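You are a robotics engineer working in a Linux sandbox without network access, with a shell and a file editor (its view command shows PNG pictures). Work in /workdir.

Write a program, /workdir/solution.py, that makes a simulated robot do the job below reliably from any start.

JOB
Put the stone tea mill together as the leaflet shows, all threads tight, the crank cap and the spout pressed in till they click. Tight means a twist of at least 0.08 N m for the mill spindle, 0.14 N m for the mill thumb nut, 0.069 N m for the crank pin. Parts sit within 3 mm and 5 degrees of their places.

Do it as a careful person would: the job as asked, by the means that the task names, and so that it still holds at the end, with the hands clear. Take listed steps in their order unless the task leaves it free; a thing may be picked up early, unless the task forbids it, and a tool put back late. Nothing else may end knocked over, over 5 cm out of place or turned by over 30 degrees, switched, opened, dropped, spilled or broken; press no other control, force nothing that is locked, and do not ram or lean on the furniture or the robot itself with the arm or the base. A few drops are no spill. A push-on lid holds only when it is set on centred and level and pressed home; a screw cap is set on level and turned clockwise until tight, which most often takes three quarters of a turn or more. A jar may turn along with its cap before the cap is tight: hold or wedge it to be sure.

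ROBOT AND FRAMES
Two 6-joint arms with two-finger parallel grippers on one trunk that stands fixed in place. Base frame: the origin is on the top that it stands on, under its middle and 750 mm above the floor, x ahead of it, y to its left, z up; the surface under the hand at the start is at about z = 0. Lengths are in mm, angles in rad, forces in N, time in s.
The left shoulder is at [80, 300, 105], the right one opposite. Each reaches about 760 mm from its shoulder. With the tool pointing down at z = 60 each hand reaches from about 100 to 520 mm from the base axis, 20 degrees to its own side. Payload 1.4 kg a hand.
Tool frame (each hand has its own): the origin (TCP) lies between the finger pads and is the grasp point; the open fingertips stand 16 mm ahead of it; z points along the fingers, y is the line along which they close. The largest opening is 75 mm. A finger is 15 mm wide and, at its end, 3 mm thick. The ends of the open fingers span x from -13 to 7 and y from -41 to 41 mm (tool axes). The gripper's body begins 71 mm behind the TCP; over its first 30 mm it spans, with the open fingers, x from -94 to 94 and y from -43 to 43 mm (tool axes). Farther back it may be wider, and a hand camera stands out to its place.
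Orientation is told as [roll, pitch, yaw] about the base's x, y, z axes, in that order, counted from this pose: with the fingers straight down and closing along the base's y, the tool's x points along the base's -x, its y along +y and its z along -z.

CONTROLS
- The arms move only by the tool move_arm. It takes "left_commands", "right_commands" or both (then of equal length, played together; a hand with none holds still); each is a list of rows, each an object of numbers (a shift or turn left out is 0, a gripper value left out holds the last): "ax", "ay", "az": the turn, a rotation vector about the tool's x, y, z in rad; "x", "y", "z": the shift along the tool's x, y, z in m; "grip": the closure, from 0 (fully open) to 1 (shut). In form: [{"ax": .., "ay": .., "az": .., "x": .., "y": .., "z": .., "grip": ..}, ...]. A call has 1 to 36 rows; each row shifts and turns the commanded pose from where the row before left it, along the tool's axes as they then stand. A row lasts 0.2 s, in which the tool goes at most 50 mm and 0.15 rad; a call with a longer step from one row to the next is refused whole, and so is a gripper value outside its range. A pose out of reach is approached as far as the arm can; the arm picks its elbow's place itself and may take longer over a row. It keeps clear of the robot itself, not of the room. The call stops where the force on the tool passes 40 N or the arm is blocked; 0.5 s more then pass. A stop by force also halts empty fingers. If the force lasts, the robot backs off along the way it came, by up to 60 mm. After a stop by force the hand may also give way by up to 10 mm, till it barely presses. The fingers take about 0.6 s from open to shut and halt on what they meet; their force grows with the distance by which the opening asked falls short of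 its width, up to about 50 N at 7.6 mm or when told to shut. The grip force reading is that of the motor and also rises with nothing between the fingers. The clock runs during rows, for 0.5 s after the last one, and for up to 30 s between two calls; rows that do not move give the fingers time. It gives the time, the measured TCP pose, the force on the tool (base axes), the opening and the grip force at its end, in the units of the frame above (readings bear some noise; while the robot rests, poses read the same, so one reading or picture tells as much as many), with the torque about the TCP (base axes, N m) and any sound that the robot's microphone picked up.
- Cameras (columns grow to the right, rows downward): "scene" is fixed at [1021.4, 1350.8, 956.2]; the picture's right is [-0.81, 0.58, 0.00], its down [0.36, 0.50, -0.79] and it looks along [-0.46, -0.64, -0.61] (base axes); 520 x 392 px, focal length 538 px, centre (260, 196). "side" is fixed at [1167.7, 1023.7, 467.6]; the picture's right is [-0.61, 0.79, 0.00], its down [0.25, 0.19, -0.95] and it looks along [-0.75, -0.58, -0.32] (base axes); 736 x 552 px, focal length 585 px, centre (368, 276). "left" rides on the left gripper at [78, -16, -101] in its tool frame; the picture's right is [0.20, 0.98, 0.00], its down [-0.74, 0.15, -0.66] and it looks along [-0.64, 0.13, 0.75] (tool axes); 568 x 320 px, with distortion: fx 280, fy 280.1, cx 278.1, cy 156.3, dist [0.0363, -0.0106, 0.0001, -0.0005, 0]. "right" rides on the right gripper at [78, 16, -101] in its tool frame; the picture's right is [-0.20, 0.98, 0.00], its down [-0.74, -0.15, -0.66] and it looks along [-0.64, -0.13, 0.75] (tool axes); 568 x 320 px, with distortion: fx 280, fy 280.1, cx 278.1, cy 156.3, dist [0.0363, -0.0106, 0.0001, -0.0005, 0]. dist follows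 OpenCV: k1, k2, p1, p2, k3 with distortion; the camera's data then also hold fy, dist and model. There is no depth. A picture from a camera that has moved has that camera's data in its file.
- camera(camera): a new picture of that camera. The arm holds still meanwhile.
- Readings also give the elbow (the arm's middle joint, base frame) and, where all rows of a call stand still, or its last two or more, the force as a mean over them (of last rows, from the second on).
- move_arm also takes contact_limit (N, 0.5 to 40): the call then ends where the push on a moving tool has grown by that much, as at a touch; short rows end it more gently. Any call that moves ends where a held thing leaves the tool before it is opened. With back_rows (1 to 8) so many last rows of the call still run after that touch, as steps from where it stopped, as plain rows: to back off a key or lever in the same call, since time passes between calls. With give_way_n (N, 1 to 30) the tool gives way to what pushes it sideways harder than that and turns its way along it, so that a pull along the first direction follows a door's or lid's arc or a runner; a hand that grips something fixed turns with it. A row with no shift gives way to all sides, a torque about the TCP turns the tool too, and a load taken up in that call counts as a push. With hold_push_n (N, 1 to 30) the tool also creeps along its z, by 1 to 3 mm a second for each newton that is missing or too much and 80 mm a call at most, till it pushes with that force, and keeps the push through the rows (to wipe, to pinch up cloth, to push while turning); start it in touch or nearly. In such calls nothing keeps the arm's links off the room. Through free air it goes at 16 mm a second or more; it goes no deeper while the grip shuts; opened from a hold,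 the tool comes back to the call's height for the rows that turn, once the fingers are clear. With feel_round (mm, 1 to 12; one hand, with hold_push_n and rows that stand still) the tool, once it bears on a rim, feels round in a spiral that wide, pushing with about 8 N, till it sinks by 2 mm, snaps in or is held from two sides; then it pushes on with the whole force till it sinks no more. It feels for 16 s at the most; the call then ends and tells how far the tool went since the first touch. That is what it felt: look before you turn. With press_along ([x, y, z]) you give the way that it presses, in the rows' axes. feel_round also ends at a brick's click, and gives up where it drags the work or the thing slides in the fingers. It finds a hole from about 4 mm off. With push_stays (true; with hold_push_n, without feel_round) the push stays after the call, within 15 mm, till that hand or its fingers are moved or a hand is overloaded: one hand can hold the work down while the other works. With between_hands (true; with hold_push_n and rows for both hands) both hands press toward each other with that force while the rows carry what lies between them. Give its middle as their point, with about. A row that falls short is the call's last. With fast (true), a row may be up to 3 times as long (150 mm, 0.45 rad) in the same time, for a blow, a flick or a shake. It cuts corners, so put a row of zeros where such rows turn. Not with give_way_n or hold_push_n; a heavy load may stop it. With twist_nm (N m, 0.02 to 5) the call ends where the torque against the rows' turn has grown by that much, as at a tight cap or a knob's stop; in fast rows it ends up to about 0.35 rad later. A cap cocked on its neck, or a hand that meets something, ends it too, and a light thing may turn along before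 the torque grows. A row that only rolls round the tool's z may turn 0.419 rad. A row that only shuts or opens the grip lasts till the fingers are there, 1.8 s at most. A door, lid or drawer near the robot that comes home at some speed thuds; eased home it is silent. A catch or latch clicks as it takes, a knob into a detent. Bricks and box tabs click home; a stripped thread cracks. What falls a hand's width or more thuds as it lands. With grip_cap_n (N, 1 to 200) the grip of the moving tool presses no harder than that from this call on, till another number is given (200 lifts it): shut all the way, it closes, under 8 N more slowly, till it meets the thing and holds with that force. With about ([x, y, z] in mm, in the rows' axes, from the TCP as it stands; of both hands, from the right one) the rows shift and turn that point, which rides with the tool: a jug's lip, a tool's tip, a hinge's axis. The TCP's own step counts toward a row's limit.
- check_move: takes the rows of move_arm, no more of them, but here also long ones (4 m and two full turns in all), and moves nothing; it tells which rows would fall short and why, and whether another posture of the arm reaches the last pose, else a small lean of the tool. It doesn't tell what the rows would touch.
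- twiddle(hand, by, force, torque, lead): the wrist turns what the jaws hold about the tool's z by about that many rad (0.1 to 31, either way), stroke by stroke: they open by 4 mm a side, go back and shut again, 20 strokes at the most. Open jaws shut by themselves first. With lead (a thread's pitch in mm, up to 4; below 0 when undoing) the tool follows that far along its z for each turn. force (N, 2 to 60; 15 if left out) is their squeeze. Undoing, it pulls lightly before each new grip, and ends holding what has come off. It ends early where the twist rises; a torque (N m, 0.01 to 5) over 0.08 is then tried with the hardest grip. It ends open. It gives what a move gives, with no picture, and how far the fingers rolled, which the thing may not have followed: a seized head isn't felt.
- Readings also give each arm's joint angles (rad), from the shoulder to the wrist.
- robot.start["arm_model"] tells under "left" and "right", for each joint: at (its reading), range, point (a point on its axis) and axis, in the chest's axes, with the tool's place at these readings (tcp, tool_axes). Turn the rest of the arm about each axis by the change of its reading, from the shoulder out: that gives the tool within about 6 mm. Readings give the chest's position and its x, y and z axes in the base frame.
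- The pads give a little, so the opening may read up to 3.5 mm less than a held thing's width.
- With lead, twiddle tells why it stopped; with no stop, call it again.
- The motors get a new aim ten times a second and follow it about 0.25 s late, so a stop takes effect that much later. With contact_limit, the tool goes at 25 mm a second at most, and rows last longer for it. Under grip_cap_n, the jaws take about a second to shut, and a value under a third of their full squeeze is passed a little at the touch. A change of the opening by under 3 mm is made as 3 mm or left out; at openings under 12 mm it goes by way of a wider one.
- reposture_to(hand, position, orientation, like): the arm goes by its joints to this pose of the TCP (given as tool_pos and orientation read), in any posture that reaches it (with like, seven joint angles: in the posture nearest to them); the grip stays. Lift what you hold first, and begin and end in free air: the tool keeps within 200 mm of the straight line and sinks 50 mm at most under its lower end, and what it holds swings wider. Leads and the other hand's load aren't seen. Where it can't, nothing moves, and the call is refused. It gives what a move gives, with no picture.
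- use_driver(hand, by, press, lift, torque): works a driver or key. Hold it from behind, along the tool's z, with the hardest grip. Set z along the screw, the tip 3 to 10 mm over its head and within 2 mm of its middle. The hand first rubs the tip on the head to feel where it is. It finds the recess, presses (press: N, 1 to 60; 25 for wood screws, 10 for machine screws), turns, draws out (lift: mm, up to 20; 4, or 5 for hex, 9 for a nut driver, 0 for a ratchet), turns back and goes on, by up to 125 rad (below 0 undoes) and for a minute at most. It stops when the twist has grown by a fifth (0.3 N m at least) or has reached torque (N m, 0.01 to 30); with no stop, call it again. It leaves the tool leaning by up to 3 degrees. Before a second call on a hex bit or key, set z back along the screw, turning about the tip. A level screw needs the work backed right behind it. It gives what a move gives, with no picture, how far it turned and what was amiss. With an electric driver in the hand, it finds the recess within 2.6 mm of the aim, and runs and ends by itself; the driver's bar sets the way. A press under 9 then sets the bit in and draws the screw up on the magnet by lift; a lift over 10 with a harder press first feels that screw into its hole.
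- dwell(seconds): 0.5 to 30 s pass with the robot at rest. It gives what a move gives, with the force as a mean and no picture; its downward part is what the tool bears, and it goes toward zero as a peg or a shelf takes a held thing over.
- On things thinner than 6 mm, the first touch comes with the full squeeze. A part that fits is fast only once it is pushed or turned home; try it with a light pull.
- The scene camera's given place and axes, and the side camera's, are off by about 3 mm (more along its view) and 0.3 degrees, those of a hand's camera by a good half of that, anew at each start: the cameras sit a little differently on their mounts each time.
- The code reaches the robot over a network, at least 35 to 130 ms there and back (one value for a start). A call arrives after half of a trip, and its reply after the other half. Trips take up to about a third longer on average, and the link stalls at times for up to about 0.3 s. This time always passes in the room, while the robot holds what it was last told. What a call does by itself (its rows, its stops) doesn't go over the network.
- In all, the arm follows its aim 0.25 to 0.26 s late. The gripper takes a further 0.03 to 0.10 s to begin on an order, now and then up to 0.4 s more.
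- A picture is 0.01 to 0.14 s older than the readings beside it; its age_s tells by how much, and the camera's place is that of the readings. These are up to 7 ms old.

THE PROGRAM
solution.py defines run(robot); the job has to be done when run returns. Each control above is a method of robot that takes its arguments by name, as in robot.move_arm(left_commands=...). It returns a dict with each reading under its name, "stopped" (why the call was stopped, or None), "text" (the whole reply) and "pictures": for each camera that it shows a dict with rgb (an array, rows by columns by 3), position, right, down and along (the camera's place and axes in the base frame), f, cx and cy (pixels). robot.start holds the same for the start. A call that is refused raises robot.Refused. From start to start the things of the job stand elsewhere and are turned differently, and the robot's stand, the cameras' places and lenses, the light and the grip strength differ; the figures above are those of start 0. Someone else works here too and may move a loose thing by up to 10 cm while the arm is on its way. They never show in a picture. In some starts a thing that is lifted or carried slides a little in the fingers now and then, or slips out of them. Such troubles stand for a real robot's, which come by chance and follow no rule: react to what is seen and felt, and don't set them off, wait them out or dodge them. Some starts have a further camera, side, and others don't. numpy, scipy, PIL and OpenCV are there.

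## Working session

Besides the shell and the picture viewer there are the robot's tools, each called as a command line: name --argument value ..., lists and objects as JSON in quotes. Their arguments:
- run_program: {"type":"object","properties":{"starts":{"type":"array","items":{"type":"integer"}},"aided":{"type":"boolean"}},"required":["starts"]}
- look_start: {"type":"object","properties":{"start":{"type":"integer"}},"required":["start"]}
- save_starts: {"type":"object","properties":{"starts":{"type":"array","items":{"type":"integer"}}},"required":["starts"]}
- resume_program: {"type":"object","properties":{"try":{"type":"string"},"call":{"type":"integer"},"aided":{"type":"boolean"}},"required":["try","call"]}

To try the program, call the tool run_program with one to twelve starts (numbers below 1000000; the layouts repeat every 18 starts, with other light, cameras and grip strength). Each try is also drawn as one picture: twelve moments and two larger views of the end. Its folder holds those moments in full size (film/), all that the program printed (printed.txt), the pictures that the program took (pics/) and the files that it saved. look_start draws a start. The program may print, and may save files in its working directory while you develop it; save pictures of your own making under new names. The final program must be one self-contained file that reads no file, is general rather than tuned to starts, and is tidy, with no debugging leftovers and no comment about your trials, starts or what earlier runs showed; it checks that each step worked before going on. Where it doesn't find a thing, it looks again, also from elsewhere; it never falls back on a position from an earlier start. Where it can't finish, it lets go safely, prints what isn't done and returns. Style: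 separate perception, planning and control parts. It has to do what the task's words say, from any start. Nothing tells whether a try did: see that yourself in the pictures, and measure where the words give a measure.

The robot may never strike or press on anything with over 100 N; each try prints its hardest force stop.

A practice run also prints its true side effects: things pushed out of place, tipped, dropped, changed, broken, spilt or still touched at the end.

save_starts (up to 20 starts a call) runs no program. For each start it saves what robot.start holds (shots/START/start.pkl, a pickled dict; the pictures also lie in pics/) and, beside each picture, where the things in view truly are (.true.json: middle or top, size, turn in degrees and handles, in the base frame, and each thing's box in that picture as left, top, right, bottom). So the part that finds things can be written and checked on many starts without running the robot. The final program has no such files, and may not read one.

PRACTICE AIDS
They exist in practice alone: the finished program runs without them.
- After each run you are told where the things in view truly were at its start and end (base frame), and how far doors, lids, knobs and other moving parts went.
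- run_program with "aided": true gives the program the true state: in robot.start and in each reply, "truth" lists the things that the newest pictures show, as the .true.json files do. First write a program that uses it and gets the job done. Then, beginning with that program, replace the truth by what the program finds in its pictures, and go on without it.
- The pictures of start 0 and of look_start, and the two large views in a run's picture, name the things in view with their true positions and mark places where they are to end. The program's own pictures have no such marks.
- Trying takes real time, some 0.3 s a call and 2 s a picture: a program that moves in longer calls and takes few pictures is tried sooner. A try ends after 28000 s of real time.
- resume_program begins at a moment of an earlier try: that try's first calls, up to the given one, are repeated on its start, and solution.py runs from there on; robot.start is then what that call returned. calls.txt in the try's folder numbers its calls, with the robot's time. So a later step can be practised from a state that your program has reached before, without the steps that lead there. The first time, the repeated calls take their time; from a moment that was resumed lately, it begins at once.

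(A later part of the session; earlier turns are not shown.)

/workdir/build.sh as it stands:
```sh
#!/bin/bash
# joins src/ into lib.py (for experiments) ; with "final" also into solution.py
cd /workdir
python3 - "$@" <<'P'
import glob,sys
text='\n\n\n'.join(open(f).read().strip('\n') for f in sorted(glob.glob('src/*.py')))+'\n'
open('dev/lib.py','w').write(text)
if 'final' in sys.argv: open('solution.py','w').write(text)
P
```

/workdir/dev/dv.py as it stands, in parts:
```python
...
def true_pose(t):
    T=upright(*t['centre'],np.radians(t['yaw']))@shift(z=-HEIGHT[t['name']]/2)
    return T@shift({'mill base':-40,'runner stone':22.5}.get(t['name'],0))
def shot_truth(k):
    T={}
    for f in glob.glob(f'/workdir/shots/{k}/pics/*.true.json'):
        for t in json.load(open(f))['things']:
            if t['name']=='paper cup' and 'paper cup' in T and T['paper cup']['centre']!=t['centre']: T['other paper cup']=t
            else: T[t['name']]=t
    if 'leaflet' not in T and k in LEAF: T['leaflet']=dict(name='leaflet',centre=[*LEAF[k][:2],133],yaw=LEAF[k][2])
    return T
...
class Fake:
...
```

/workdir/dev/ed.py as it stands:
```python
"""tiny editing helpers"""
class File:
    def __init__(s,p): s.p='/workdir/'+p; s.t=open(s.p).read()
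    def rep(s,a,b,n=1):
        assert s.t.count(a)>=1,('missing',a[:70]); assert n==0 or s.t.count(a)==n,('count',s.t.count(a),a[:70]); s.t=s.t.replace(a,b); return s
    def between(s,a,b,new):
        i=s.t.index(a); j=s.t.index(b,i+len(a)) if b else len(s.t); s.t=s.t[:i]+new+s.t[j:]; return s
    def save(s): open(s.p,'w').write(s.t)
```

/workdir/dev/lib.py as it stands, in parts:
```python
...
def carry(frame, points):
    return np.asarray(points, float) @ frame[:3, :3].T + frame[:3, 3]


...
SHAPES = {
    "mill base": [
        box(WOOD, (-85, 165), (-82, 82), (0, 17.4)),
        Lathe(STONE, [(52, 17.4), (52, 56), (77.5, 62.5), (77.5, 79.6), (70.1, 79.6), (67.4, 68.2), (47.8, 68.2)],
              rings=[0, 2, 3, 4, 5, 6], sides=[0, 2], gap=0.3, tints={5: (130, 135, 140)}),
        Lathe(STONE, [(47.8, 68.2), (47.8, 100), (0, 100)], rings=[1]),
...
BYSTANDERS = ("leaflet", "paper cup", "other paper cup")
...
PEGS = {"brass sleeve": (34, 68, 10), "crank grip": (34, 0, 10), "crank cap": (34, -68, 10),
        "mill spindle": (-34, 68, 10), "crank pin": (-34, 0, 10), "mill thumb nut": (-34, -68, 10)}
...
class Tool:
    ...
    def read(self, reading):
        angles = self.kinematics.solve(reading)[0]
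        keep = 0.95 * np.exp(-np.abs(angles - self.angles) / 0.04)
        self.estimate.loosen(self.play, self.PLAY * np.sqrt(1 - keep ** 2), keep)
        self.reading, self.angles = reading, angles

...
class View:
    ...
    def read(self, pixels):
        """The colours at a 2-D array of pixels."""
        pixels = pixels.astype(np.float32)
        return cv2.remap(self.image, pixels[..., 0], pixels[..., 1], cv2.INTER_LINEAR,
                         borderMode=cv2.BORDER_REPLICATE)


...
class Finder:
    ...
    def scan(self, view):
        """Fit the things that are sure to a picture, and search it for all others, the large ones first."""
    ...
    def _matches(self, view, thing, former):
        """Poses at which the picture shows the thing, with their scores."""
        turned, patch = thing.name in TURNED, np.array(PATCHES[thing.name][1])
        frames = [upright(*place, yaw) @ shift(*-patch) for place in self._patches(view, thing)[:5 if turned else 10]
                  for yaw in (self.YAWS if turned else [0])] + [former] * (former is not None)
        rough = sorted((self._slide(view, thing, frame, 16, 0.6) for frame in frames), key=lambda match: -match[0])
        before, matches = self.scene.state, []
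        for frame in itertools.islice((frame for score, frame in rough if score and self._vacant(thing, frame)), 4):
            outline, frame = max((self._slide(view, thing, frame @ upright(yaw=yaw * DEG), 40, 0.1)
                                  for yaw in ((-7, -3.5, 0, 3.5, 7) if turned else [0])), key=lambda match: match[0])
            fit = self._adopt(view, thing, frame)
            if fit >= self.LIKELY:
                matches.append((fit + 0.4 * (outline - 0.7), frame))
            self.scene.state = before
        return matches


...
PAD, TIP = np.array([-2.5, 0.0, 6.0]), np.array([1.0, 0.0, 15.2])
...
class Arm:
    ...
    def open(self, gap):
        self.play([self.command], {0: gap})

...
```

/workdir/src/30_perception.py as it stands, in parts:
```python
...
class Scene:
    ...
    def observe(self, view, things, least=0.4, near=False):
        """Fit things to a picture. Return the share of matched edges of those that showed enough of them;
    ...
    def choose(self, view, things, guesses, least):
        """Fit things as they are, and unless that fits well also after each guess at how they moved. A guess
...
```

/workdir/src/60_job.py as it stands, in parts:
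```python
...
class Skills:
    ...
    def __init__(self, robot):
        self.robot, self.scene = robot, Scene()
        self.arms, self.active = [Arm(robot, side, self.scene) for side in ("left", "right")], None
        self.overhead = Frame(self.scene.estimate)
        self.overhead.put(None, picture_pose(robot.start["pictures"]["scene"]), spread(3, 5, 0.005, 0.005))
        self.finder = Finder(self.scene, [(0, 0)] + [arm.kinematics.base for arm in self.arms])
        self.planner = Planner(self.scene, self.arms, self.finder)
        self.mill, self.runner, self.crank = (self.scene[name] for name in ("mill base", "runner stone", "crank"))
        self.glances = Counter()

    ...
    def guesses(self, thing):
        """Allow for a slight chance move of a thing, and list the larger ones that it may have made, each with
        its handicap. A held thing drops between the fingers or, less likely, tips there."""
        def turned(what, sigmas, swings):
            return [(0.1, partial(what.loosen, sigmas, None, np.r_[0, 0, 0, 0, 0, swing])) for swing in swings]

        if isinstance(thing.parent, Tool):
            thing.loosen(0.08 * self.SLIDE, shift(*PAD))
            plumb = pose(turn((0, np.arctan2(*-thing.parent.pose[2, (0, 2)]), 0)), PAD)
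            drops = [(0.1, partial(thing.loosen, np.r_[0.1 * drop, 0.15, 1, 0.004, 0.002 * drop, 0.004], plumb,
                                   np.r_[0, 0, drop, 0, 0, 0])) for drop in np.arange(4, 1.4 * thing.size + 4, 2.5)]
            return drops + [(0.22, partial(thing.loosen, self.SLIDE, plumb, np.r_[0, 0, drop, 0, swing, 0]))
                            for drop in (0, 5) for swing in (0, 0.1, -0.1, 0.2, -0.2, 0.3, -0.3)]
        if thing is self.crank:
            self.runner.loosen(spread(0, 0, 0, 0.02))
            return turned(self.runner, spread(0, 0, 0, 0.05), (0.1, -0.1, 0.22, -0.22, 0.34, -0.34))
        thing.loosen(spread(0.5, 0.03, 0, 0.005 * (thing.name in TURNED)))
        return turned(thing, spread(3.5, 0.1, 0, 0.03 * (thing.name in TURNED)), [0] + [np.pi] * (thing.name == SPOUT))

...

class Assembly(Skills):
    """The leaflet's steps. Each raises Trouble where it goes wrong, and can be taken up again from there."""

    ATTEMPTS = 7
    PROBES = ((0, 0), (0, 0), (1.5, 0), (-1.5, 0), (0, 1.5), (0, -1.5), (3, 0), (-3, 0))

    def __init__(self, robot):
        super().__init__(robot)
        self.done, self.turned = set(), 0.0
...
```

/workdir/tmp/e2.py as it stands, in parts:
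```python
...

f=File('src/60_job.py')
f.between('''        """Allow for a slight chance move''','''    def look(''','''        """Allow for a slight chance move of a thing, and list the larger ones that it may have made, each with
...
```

```bash
cd /workdir && cat tmp/o1.txt | cut -c1-330; cat > tmp/e3.py <<'P'
import sys; sys.path.insert(0,'/workdir/dev')
from ed import File
f=File('src/30_perception.py')
f.between('''    def choose(self''','''    def _first_guess''','''    def choose(self, view, things, guesses, least):
        """Fit things as they are, and unless that fits well also after each guess at how they moved. A fit's
        share is lessened by its guess's handicap and by how unlikely a shift it took. Keep the best fit if its
        share is at least as asked, and return that share; 1 if the picture doesn't show them."""
        before = best = self.state
        top, block = 0.0, things[0].block
        for handicap, guess in [(0, None), *guesses]:
            if top + handicap < 0.9:
                if guess:
                    guess()
                mean, cov, _ = self.state
                share = np.mean(list(self.observe(view, things, 0).values()) or [0 if guess else 1])
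                moved = (self.estimate.mean - mean)[block]
                share -= handicap + 0.01 * np.clip(moved @ np.linalg.pinv(cov[block, block], 1e-9) @ moved - 4, 0, 25)
                if share > top:
                    top, best = share, self.state
                self.state = before
        if top >= least:
            self.state = best
        return top

''')
f.save()
P
python3 tmp/e3.py && ./build.sh; export OMP_NUM_THREADS=1; python3 tmp/q3.py 36 37 38 39 40 41 > tmp/o1.txt 2>&1 & python3 tmp/q3.py 42 43 44 45 46 47; wait; echo; cat tmp/o1.txt
```

```text
mill spindle 18 share [0.64 0.8  0.9 ] moved [(43, 29, [0.6, 2.0, -0.6])] missed []
brass sleeve 18 share [0.64 0.66 0.81] moved [] missed []
runner stone 18 share [0.58 0.6  0.77] moved [] missed [(42, 171, [0.6, 1.0, 4.0]), (45, 184, [0.6, 0.2, 2.4])]
mill thumb nut 19 share [0.55 0.62 0.8 ] moved [] missed []
crank pin 20 share [0.74 0.79 0.85] moved [] missed [(42, 386, [0.7, 1.7, -1.6])]
crank grip 18 share [0.66 0.72 0.83] moved [] missed []
crank cap 20 share [0.37 0.74 0.94] moved [(46, 579, [0.7, 1.5, 4.4])] missed [(43, 533, [0.9, 2.1, 2.3]), (44, 537, [0.9, 2.1, 2.4]), (46, 549, [0.9, 2.2, 2.0]), (46, 574, [0.4, 0.0, 5.0])]
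copper hopper 12 share [0.75 0.78 0.83] moved [] missed []
hopper lid 12 share [0.71 0.73 0.8 ] moved [] missed []
powder bowl 12 share [0.62 0.63 0.7 ] moved [(43, 655, [0.7, 1.2, 1.1]), (47, 617, [0.7, 1.7, 0.6])] missed []
powder sieve 9 share [0.72 0.75 0.86] moved [] missed []
bamboo spout 6 share [0.83 0.83 0.85] moved [] missed [(43, 710, [0.8, 1.1, 4.0])]

mill spindle 17 share [0.63 0.77 0.92] moved [(39, 40, [0.6, 1.5, -21.2]), (39, 43, [0.6, 1.9, -14.0])] missed [(39, 43, [0.7, 0.3, 5.0])]
brass sleeve 18 share [0.64 0.69 0.75] moved [] missed [(38, 176, [0.7, 2.4, -1.1]), (39, 161, [0.6, 1.0, -1.6])]
runner stone 20 share [0.52 0.71 0.77] moved [(38, 222, [0.5, 2.6, -2.1])] missed [(39, 183, [0.8, 0.4, 3.6])]
mill thumb nut 21 share [0.56 0.69 0.82] moved [] missed [(36, 240, [0.7, 1.9, -2.1])]
crank pin 15 share [0.75 0.78 0.84] moved [] missed [(36, 370, [0.8, 2.2, -1.6]), (38, 401, [0.7, 2.3, -2.2])]
crank grip 16 share [0.54 0.7  0.73] moved [] missed []
crank cap 21 share [0.71 0.8  0.95] moved [(39, 574, [0.8, 1.2, 1.1])] missed [(39, 589, [0.8, 1.8, 1.0]), (41, 584, [0.8, 2.9, 2.0])]
copper hopper 15 share [0.71 0.72 0.82] moved [(41, 642, [0.7, 1.6, 0.5])] missed []
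hopper lid 15 share [0.69 0.75 0.86] moved [(38, 686, [0.7, 0.1, -5.1])] missed [(36, 705, [0.7, 0.4, 3.3]), (40, 634, [0.9, 0.7, 2.7])]
powder bowl 19 share [0.19 0.28 0.7 ] moved [] missed [(38, 826, [0.2, 0.0, 5.0]), (38, 829, [0.3, 0.0, 5.0]), (38, 836, [0.4, 0.0, 5.0]), (38, 846, [0.2, 0.0, 5.0])]
powder sieve 17 share [0.7  0.77 0.84] moved [(36, 758, [0.8, 5.9, -46.5]), (38, 748, [0.9, 8.4, -43.6])] missed [(36, 758, [0.7, 3.9, -39.3]), (38, 748, [0.7, 0.2, -0.1]), (38, 750, [0.6, 0.2, -7.9])]
bamboo spout 9 share [0.69 0.75 0.9 ] moved [(40, 787, [0.9, 3.3, -0.3]), (40, 790, [0.7, 0.4, -2.5])] missed [(39, 758, [0.9, 1.5, 3.6])]
 [0.9, 0.7, 2.7]), (41, 665, [0.9, 1.3, 2.3])]
powder bowl 19 share [0.22 0.29 0.7 ] moved [] missed [(38, 826, [0.2, 0.0, 5.0]), (38, 829, [0.3, 0.0, 5.0]), (38, 836, [0.4, 0.0, 5.0]), (38, 846, [0.2, 0.0, 5.0]), (39, 707, [0.8, 0.7, 2.7]), (40, 660, [0.8, 1.1, 1.7]), (40, 669, [0.7, 1.3, -0.9])]
powder sieve 17 share [0.7  0.77 0.84] moved [(36, 758, [0.8, 5.9, -46.5]), (38, 748, [0.9, 8.4, -43.6])] missed [(36, 752, [0.9, 2.6, 1.6]), (36, 755, [0.8, 2.0, -1.0]), (36, 758, [0.7, 3.9, -39.3]), (38, 748, [0.7, 0.4, -0.2]), (38, 750, [0.6, 0.2, -7.9]), (39, 733, [0.8, 2.0, 2.1])]
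bamboo spout 9 share [0.73 0.76 0.92] moved [(40, 787, [1.0, 3.3, -0.3]), (40, 790, [0.7, 0.4, -2.5])] missed [(38, 779, [0.7, 2.9, 1.9]), (39, 758, [1.0, 1.5, 3.6]), (40, 787, [0.8, 2.5, 3.2])]
```

```bash
cd /workdir && cat > tmp/e4.py <<'P'
import sys; sys.path.insert(0,'/workdir/dev')
from ed import File
f=File('src/30_perception.py')
f.rep("0.01 * np.clip(moved @ np.linalg.pinv(cov[block, block], 1e-9) @ moved - 4, 0, 25)","0.02 * np.clip(moved @ np.linalg.pinv(cov[block, block], 1e-9) @ moved - 4, 0, 12)")
f.save()
f=File('src/60_job.py')
f.rep('''            drops = [(0.1''','''            overlap = carry(thing.pose, thing.corners)[:, 2].max() - carry(thing.parent.pose, TIP)[2]
            drops = [(0.1''')
f.rep("np.arange(4, 1.4 * thing.size + 4, 2.5)","np.arange(3.5, overlap, 2.0)")
f.save()
P
python3 tmp/e4.py; ./build.sh; cat > tmp/q4.py <<'P'
"""finder on the first pictures of many runs: right / wrong / missing per thing"""
import sys; sys.path.insert(0,'/workdir/dev')
from dv import *
import lib
W=float(sys.argv[1]); tot=Counter()
src=open('/workdir/dev/lib.py').read().replace('0.4 * (outline - 0.7)',f'{W} * (outline - 0.7)'); ns={}; exec(src,ns)
for k in range(int(sys.argv[2]),int(sys.argv[3])):
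    r=Fake(k); job=ns['Assembly'](r); T=shot_truth(k); sc=job.scene
    job.finder.scan(ns['View'](r.start['pictures']['scene'],job.overhead)); out=[]
    for n,t in T.items():
        if n in PEGS or n in BYSTANDERS or n not in SHAPES: continue
        v='none' if sc[n].lost else 'right' if np.linalg.norm((sc[n].pose-true_pose(t))[:2,3])<30 else 'wrong'
        tot[v]+=1
        if v!='right': out.append(n.split()[-1]+':'+v)
    print(k,*out,end=' | ')
print('\n',W,tot)
P
export OMP_NUM_THREADS=1; python3 tmp/q4.py 0 0 18 > tmp/o1.txt & python3 tmp/q4.py 0.4 0 18; wait; cat tmp/o1.txt
```

```text
0 sieve:wrong | 1 | 2 hopper:none | 3 spout:wrong | 4 bowl:wrong sieve:wrong | 5 bowl:none | 6 | 7 | 8 hopper:none spout:none | 9 bowl:none | 10 bowl:wrong sieve:wrong | 11 | 12 stone:none bowl:none | 13 spout:none | 14 | 15 sieve:wrong | 16 sieve:none | 17 | 
 0.4 Counter({'right': 128, 'none': 9, 'wrong': 7})
0 sieve:wrong | 1 | 2 hopper:none | 3 bowl:wrong sieve:wrong spout:wrong | 4 bowl:wrong sieve:wrong | 5 bowl:none | 6 | 7 | 8 hopper:none spout:none | 9 bowl:none | 10 | 11 | 12 stone:none bowl:none sieve:wrong | 13 spout:none | 14 | 15 sieve:wrong | 16 sieve:none | 17 | 
 0.0 Counter({'right': 127, 'none': 9, 'wrong': 8})
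```

```bash
cd /workdir && ls && wc -l src/*.py && cat build.sh && cat src/00_head.py src/10_geometry.py src/20_models.py
```

```text
build.sh
dev
pics
runs
shots
solution.py
src
start0
tmp
    29 src/00_head.py
   208 src/10_geometry.py
   131 src/20_models.py
    59 src/25_kinematics.py
   507 src/30_perception.py
   204 src/35_finding.py
   435 src/40_planning.py
   177 src/50_control.py
   561 src/60_job.py
  2311 total
#!/bin/bash
# joins src/ into lib.py (for experiments) ; with "final" also into solution.py
cd /workdir
python3 - "$@" <<'P'
import glob,sys
text='\n\n\n'.join(open(f).read().strip('\n') for f in sorted(glob.glob('src/*.py')))+'\n'
open('dev/lib.py','w').write(text)
if 'final' in sys.argv: open('solution.py','w').write(text)
P
"""Assemble the stone tea mill in the leaflet's order.

Perception fits edge models of the parts to the pictures and keeps one Kalman estimate of all poses and
of the arms' own errors. Planning picks an arm, a lean and a clear path for each step. Control moves,
feels and checks. Lengths are in mm, angles in rad, forces in N.
"""
import itertools
import re
from collections import Counter
from contextlib import contextmanager, suppress
from dataclasses import dataclass
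from functools import cached_property, partial

import cv2
import numpy as np
from scipy.spatial import ConvexHull, Delaunay
from scipy.spatial.transform import Rotation

UP = np.array([0.0, 0.0, 1.0])
DOWN = np.diag([-1.0, 1.0, -1.0])
DEG = np.pi / 180


class Trouble(Exception):
    """A step did not go as it should."""


class Blocked(Trouble):
    """An arm could not make a move."""
# ======================================================================================================
# Geometry
# ======================================================================================================

def turn(vector):
    return Rotation.from_rotvec(np.asarray(vector, float)).as_matrix()


def turn_vector(matrix):
    return Rotation.from_matrix(matrix).as_rotvec()


def pose(axes=None, place=(0, 0, 0)):
    result = np.eye(4)
    result[:3, 3] = place
    if axes is not None:
        result[:3, :3] = axes
    return result


def shift(x=0.0, y=0.0, z=0.0):
    return pose(None, (x, y, z))


def upright(x=0.0, y=0.0, z=0.0, yaw=0.0):
    return pose(turn(UP * yaw), (x, y, z))


def nudge(twist):
    return pose(turn(twist[3:]), twist[:3])


def rigid(frame):
    """The pose cleared of the rounding errors that pile up in products."""
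    return pose(turn(turn_vector(frame[:3, :3])), frame[:3, 3])


def inverse(frame):
    return pose(frame[:3, :3].T, -frame[:3, :3].T @ frame[:3, 3])


def carry(frame, points):
    return np.asarray(points, float) @ frame[:3, :3].T + frame[:3, 3]


def adjoint(frame):
    """The matrix that takes a twist (shift, turn) in this frame to one about the base's origin."""
    axes = frame[:3, :3]
    return np.block([[axes, np.cross(frame[:3, 3], axes.T).T], [np.zeros((3, 3)), axes]])


def blend(start, end, share):
    axes = turn(share * turn_vector(end[:3, :3] @ start[:3, :3].T)) @ start[:3, :3]
    return pose(axes, start[:3, 3] + share * (end[:3, 3] - start[:3, 3]))


def separation(start, end):
    """The distance and the angle between two poses."""
    return (np.linalg.norm(end[:3, 3] - start[:3, 3]),
            np.linalg.norm(turn_vector(start[:3, :3].T @ end[:3, :3])))


def straight(start, end, step=30.0, angle=0.12):
    """Poses along the straight way from start (left out) to end."""
    length, swing = separation(start, end)
    count = int(max(1, np.ceil(length / step), np.ceil(swing / angle)))
    return [blend(start, end, k / count) for k in range(1, count + 1)]


def yaw_of(frame):
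    return np.arctan2(frame[1, 0] - frame[0, 1], frame[0, 0] + frame[1, 1])


def tilt_of(frame):
    return np.arccos(np.clip(frame[2, 2], -1, 1))


def wrap(angle):
    return (angle + np.pi) % (2 * np.pi) - np.pi


def unit(vectors):
    return vectors / (np.linalg.norm(vectors, axis=-1, keepdims=True) + 1e-12)


def line_points(start, end, step):
    """Points spread along a line, with its direction at each."""
    count = max(1, int(np.linalg.norm(end - start) / step + 0.37))
    shares = (np.arange(count) + 0.5) / count
    return start + shares[:, None] * (end - start), np.tile(unit(end - start), (count, 1))


def ball_round(points):
    """The middle and the radius of a ball that holds the points."""
    middle = (points.min(0) + points.max(0)) / 2
    return middle, np.linalg.norm(points - middle, axis=1).max()


class Lathe:
    """A turned solid, given by its (radius, height) profile from the foot up the outside.

    rings and sides pick the profile's corners and stretches that show as edges, tints overrides the colour
    of single stretches, and gap leaves out the rings' sector around +x.
    """

    def __init__(self, colour, profile, rings=None, sides=None, at=(0, 0), gap=0.0, tints=None, shiny=False):
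        self.profile = np.array(profile, float)
        self.at = np.array([*at, 0.0])
        self.gap, self.shiny = gap, shiny
        steps = np.diff(self.profile, axis=0)
        self.rising = np.flatnonzero(steps[:, 1] > 0)
        self.rings = np.flatnonzero(self.profile[:, 0] > 0) if rings is None else rings
        self.sides = self.rising if sides is None else sides
        shade = np.where(steps[:, 1] < 0, 0.3, 0.55)
        light = shade + (1 - shade) * np.maximum(-unit(steps)[:, 0], 0)
        self.colours = light[:, None] * np.array(colour, float)
        for index, tint in (tints or {}).items():
            self.colours[index] = tint
        angles = np.arange(8) * np.pi / 4
        self.corners = np.vstack([np.c_[r * np.cos(angles), r * np.sin(angles), np.full(8, z)]
                                  for r, z in self.profile if r > 0]) + self.at
        self.middle, self.size = ball_round(self.corners)

    def curves(self, eye, step):
        """The edges as seen from eye, each as points and tangents."""
        for radius, height in self.profile[self.rings]:
            count = max(12, int(2 * np.pi * radius / step))
            angles = (np.arange(count) + 0.5) * 2 * np.pi / count - np.pi
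            angles = angles[np.abs(angles) >= self.gap]
            cos, sin = np.cos(angles), np.sin(angles)
            yield np.c_[radius * cos, radius * sin, height + 0 * cos] + self.at, np.c_[-sin, cos, 0 * cos]
        x, y, z = eye - self.at
        for index in self.sides:
            (r0, z0), (r1, z1) = self.profile[index:index + 2]
            cosine = (r0 - (r1 - r0) / (z1 - z0) * (z0 - z)) / max(np.hypot(x, y), 1e-6)
            if abs(cosine) < 0.98:
                for angle in np.arctan2(y, x) + np.arccos(cosine) * np.array([1, -1]):
                    out = np.array([np.cos(angle), np.sin(angle), 0])
                    yield line_points(self.at + r0 * out + z0 * UP, self.at + r1 * out + z1 * UP, step)

    def hit(self, eye, rays):
        """How far along each ray the surface is met, and its colour there."""
        x, y, z = eye - self.at
        rise = np.where(np.abs(rays[:, 2]) < 1e-9, 1e-9, rays[:, 2])
        flat, mixed, square = rays[:, 0] ** 2 + rays[:, 1] ** 2, x * rays[:, 0] + y * rays[:, 1], x * x + y * y
        reach = np.full((len(self.profile) - 1, len(rays)), np.inf)
        for index, ((r0, z0), (r1, z1)) in enumerate(zip(self.profile, self.profile[1:])):
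            if z0 == z1:
                t = (z0 - z) / rise
                r2 = square + t * (2 * mixed + t * flat)
                reach[index] = np.where((t > 0) & ((r2 - r0 * r0) * (r2 - r1 * r1) <= 0), t, np.inf)
                continue
            slope = (r1 - r0) / (z1 - z0)
            radius = r0 + slope * (z - z0)
            a, b = flat - (slope * rise) ** 2, mixed - radius * slope * rise
            a = np.where(np.abs(a) < 1e-9, 1e-9, a)
            disc = b * b - a * (square - radius ** 2)
            root = np.sqrt(np.maximum(disc, 0))
            for t in ((-b - root) / a, (-b + root) / a):
                height = z + t * rise
                met = (disc > 0) & (t > 0) & ((height - z0) * (height - z1) <= 0)
                reach[index] = np.where(met, np.minimum(reach[index], t), reach[index])
        return reach.min(0), self.colours[reach.argmin(0)]

    def distance(self, points):
        """How far each point lies outside the solid's envelope."""
        radial = np.hypot(points[..., 0] - self.at[0], points[..., 1] - self.at[1])
        result = np.full(radial.shape, np.inf)
        for index in self.rising:
            (r0, z0), (r1, z1) = self.profile[index:index + 2]
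            out, over = radial - max(r0, r1), np.maximum(z0 - points[..., 2], points[..., 2] - z1)
            result = np.minimum(result, np.where((out > 0) & (over > 0), np.hypot(out, over),
                                                 np.maximum(out, over)))
        return result


class Hull:
    """A convex solid, given by its corners; lines picks the pairs of them that show as edges."""

    shiny = False

    def __init__(self, colour, corners, lines=()):
        self.corners, self.lines = np.array(corners, float), lines
        self.middle, self.size = ball_round(self.corners)
        self.planes = np.unique(np.round(ConvexHull(self.corners).equations, 6), axis=0)
        self.colours = (0.55 + 0.45 * np.maximum(self.planes[:, 2], 0))[:, None] * np.array(colour, float)

    def curves(self, eye, step):
        return (line_points(self.corners[a], self.corners[b], step) for a, b in self.lines)

    def hit(self, eye, rays):
        facing = rays @ self.planes[:, :3].T
        facing = np.where(np.abs(facing) < 1e-9, 1e-9, facing)
        t = -(self.planes[:, :3] @ eye + self.planes[:, 3]) / facing
        entries = np.where(facing < 0, t, -np.inf)
        entry, leave = entries.max(1), np.where(facing > 0, t, np.inf).min(1)
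        return np.where((entry < leave) & (entry > 0), entry, np.inf), self.colours[entries.argmax(1)]

    def distance(self, points):
        return (points @ self.planes[:, :3].T + self.planes[:, 3]).max(-1)


TOP_LINES = ((4, 5), (5, 6), (6, 7), (7, 4))


def box(colour, xs, ys, zs, lines=TOP_LINES):
    outline = ((xs[0], ys[0]), (xs[1], ys[0]), (xs[1], ys[1]), (xs[0], ys[1]))
    return Hull(colour, [(x, y, z) for z in zs for x, y in outline], lines)
# ======================================================================================================
# What the things look like. Each stands on its origin; the mill's origin is under its axis, +x to the bowl.
# ======================================================================================================

STONE, WOOD, BRASS, STEEL = (165, 172, 178), (225, 180, 120), (215, 170, 55), (200, 203, 210)
COPPER, CLAY, ROSEWOOD, CHINA = (205, 105, 50), (175, 105, 90), (150, 80, 70), (205, 208, 200)
BAMBOO, BLACK, PAPER, TABLE = (200, 185, 105), (30, 30, 33), (225, 225, 220), (75, 68, 58)
SPOUT = "bamboo spout"


def spout_wall(side):
    outline = ((-32.5, 0), (32.5, 0), (32.5, 4), (13.7, 18), (-32.5, 18))
    return Hull(BAMBOO, [(x, side * y, z) for y in (8, 11) for x, z in outline],
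                ((2, 3), (3, 4), (4, 0), (5, 6), (6, 7), (7, 8), (8, 9), (9, 5), (4, 9)))


SHAPES = {
    "mill base": [
        box(WOOD, (-85, 165), (-82, 82), (0, 17.4)),
        Lathe(STONE, [(52, 17.4), (52, 56), (77.5, 62.5), (77.5, 79.6), (70.1, 79.6), (67.4, 68.2), (47.8, 68.2)],
              rings=[0, 2, 3, 4, 5, 6], sides=[0, 2], gap=0.3, tints={5: (130, 135, 140)}),
        Lathe(STONE, [(47.8, 68.2), (47.8, 100), (0, 100)], rings=[1]),
        Lathe(STEEL, [(1.85, 100), (1.85, 110.2), (0, 110.2)], rings=[1], tints={1: (225, 228, 235)}, shiny=True),
        Lathe((175, 135, 85), [(21.3, 17.45), (0, 17.45)], at=(124, 0)),
        box(STONE, (77.5, 87.7), (-13.6, 13.6), (55, 63.3), TOP_LINES[:3])],
    "peg board": [box(WOOD, (-62.3, 62.3), (-97.2, 97.2), (0, 10))],
    "mill spindle": [
        Lathe(STEEL, [(6.85, 0), (6.85, 45), (3, 45), (3, 59.3), (0, 59.3)], rings=[0, 1, 3],
              tints={0: (140, 115, 85), 2: (125, 128, 135)}, shiny=True)],
    "brass sleeve": [
        Lathe(BRASS, [(10.75, 0), (10.75, 39.8), (7.6, 39.8), (7.6, 0)], rings=[0, 1, 2],
              tints={0: (170, 105, 25), 2: (60, 30, 8)}, shiny=True)],
    "runner stone": [
        Lathe(STONE, [(48, 0), (48, 29.1), (46.3, 31.1), (21.3, 31.1)], rings=[0, 1]),
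        Lathe(BRASS, [(21.3, 31.1), (21.3, 46), (16.65, 46), (16.65, 31.1), (11.3, 31.1), (11.3, 46), (8.2, 46),
                      (8.2, 0)], rings=[0, 1, 2, 5, 6], sides=[0],
              tints={0: (130, 110, 45), 2: (40, 30, 8), 3: (40, 30, 8), 4: (60, 48, 15), 6: (40, 30, 8)})],
    "crank": [
        box(WOOD, (-93, -47), (-11.7, 11.7), (8.7, 24),
            ((4, 5), (6, 7), (7, 4), (0, 1), (2, 3), (3, 0), (0, 4), (3, 7))),
        Lathe(STEEL, [(1.9, 24), (1.9, 35), (0, 35)], rings=[1], at=(-80.6, 0), tints={1: (235, 238, 245)},
              shiny=True)],
    "mill thumb nut": [
        Lathe(BRASS, [(8.7, 0), (8.7, 5.1), (13, 5.1), (13, 16.3), (11.1, 17), (0, 17)], rings=[0, 2, 3], sides=[0, 2],
              tints=dict(enumerate([(160, 100, 20)] * 3 + [(215, 175, 60)] * 2)))],
    "crank pin": [
        Lathe(STEEL, [(9, 0), (9, 12.3), (5.9, 12.3), (5.9, 56.1), (3, 56.1), (3, 65.1), (0, 65.1)],
              tints={0: (140, 115, 85), 2: (140, 115, 85), 4: (130, 115, 100)}, shiny=True)],
    "crank grip": [
        Lathe(ROSEWOOD, [(11.8, 0), (11.8, 44), (6.4, 44), (6.4, 0)], rings=[0, 1, 2], tints={2: (35, 18, 15)})],
    "crank cap": [
        Lathe(BLACK, [(9.8, 0), (9.8, 10.6), (8.5, 13.6), (5.1, 15.4), (0, 16)], tints=dict.fromkeys(range(4), BLACK))],
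    "copper hopper": [
        Lathe(COPPER, [(25.4, 0), (25.4, 14.3), (30, 30.8), (30, 50), (26.6, 50), (22.6, 0)], rings=[0, 3, 4],
              tints={4: (55, 18, 6)})],
    "hopper lid": [
        Lathe(CLAY, [(26, 0), (26, 7), (30, 7), (30, 12.5), (8, 14.4), (8, 21), (9.8, 21), (9.8, 31), (8.3, 33.2),
                     (0, 33.2)], rings=[2, 3, 4, 7, 8], sides=[2, 4, 6])],
    "powder bowl": [
        Lathe(CHINA, [(19.3, 0), (19.3, 8), (23.5, 9), (27.3, 15.5), (29, 23), (29, 34), (25.6, 34), (25, 18), (17, 9),
                      (0, 9)], rings=[0, 2, 3, 4, 5, 6], sides=[0, 2, 3, 4],
              tints={6: (130, 132, 125), 7: (140, 142, 135), 8: (150, 152, 145)})],
    "powder sieve": [
        Lathe(STEEL, [(24, 0), (24, 6), (29, 6), (29, 18), (26.1, 18), (26.1, 9), (21, 9), (21, 3), (0, 3)],
              rings=[2, 3, 4], sides=[2], tints={0: (60, 60, 62), 2: (70, 68, 68), 4: (130, 133, 140)}, shiny=True)],
    SPOUT: [spout_wall(1), spout_wall(-1), box((165, 150, 85), (-32.5, 32.5), (-8, 8), (0, 4.3), ((5, 6), (7, 4)))],
    "paper cup": [Lathe(PAPER, [(30, 0), (46.2, 147.5), (45, 147.5), (28, 6), (0, 6)], rings=[0, 1],
                        tints={2: (165, 165, 158)})],
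    "leaflet": [Hull(PAPER, [(x, y + back, z) for back in (0, 3) for x, y, z in
                             ((-210.5, -96.5, 4), (210.5, -96.5, 4), (210.5, 53, 266), (-210.5, 53, 266))],
                     ((0, 1), (1, 2), (2, 3), (3, 0)))],
}

# The patch by which a thing is spotted: its colour in the pictures, its middle and its radius.
# A core is a smaller patch of another colour within it.
PATCHES = {
    "leaflet": ((195, 203, 205), (0, -25, 130), 110), "mill base": ((205, 178, 135), (105, 0, 17), 55),
    "peg board": ((205, 178, 135), (0, 0, 10), 60), "runner stone": ((172, 182, 192), (0, 0, 36), 48),
    "paper cup": ((160, 168, 165), (0, 0, 100), 38), "copper hopper": ((72, 35, 14), (0, 0, 33), 25),
    "hopper lid": ((170, 123, 109), (0, 0, 14), 25), "powder bowl": ((165, 176, 177), (0, 0, 25), 24),
    "powder sieve": ((150, 164, 176), (0, 0, 13), 24), SPOUT: ((160, 153, 110), (0, 0, 10), 11),
    "mill spindle": ((148, 128, 98), (0, 0, 25), 7), "brass sleeve": ((155, 115, 55), (0, 0, 22), 10),
    "mill thumb nut": ((215, 196, 116), (0, 0, 12), 10), "crank pin": ((157, 140, 113), (0, 0, 28), 7),
    "crank grip": ((115, 78, 60), (0, 0, 24), 11), "crank cap": ((70, 72, 75), (0, 0, 9), 8)}
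CORES = {"runner stone": ((170, 156, 97), 19)}
SHAPES["other paper cup"], PATCHES["other paper cup"] = SHAPES["paper cup"], PATCHES["paper cup"]

BYSTANDERS = ("leaflet", "paper cup", "other paper cup")
TURNED = ("leaflet", "mill base", "peg board", "runner stone", SPOUT)
PEGS = {"brass sleeve": (34, 68, 10), "crank grip": (34, 0, 10), "crank cap": (34, -68, 10),
        "mill spindle": (-34, 68, 10), "crank pin": (-34, 0, 10), "mill thumb nut": (-34, -68, 10)}

# A finger's sections from the tip back, in the tool's frame: z, the span in x, the thickness.
FINGER = np.array([(15.2, -4.3, 6.3, 2.4), (12, -7.7, 7.2, 2.6), (-2, -19.4, 7.1, 5.2), (-12, -26.1, 7.1, 6.9),
                   (-30, -38.7, 7.7, 13.8), (-52, -88, 7.2, 23.5), (-62, -88, 7.2, 23.5)])
FULL_GAP = 75.0


def finger_shape(gap):
    """The open fingers as their own camera sees them."""
    def section(side, z, back, front, thickness):
        return [(x, side * (gap / 2 + y), z) for x, y in ((back, 0), (front, 0), (front, thickness), (back, 1))]

    return [Hull(BLACK, section(side, *FINGER[k]) + section(side, *FINGER[k + 1]),
                 [(2, 6)] + [(0, 4)] * (k < 4) + [(0, 1), (1, 2)] * (k == 0))
            for side in (1, -1) for k in range(5)]


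def hand_shape(gap, margin=1.5):
    """What the hand hides from its own camera."""
    def section(side, z, back, front, thickness):
        return [(x, side * (gap / 2 + y), z + margin) for x in (back - margin, front + margin)
                for y in (-margin, thickness + margin)]

    return [box(BLACK, (-90, 22), (-70, 70), (-90, -61), ())] + [
        Hull(BLACK, section(side, *near) + section(side, *far))
        for side in (1, -1) for near, far in zip(FINGER[[0, 1, 3, 4, 5]], FINGER[[1, 3, 4, 5, 6]])]


def hand_spheres(gap, mount):
    """The room that a hand takes up, as rows of x, y, z and radius in the tool's frame."""
    camera = mount @ shift(z=-13)
    spheres = [(*camera[:3, 3], 15), (58, 0, -114, 12), (38, 0, -117, 12), (15, 0, -120, 16)]
    spheres += [(*carry(camera, corner), 7) for corner in itertools.product((-7.5, 7.5), repeat=3)]
    spheres += [(x, y, -80, 24) for x in (-72, -44, -14) for y in (-40, 0, 40)]
    spheres += [(-44, 0, z, 40) for z in (-115, -145)]
    for z in (15.2, 9, 2, -6, -14, -22, -30, -41, -52):
        back, front, thickness = (np.interp(-z, -FINGER[:, 0], column) for column in FINGER.T[1:])
        spheres += [(x, side * (gap / 2 + y), z, -3 * (z > 5)) for side in (1, -1) for y in (0, thickness)
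                    for x in np.linspace(back, front, 2 + int((front - back) / 18))]
    return np.array(spheres, float)
```

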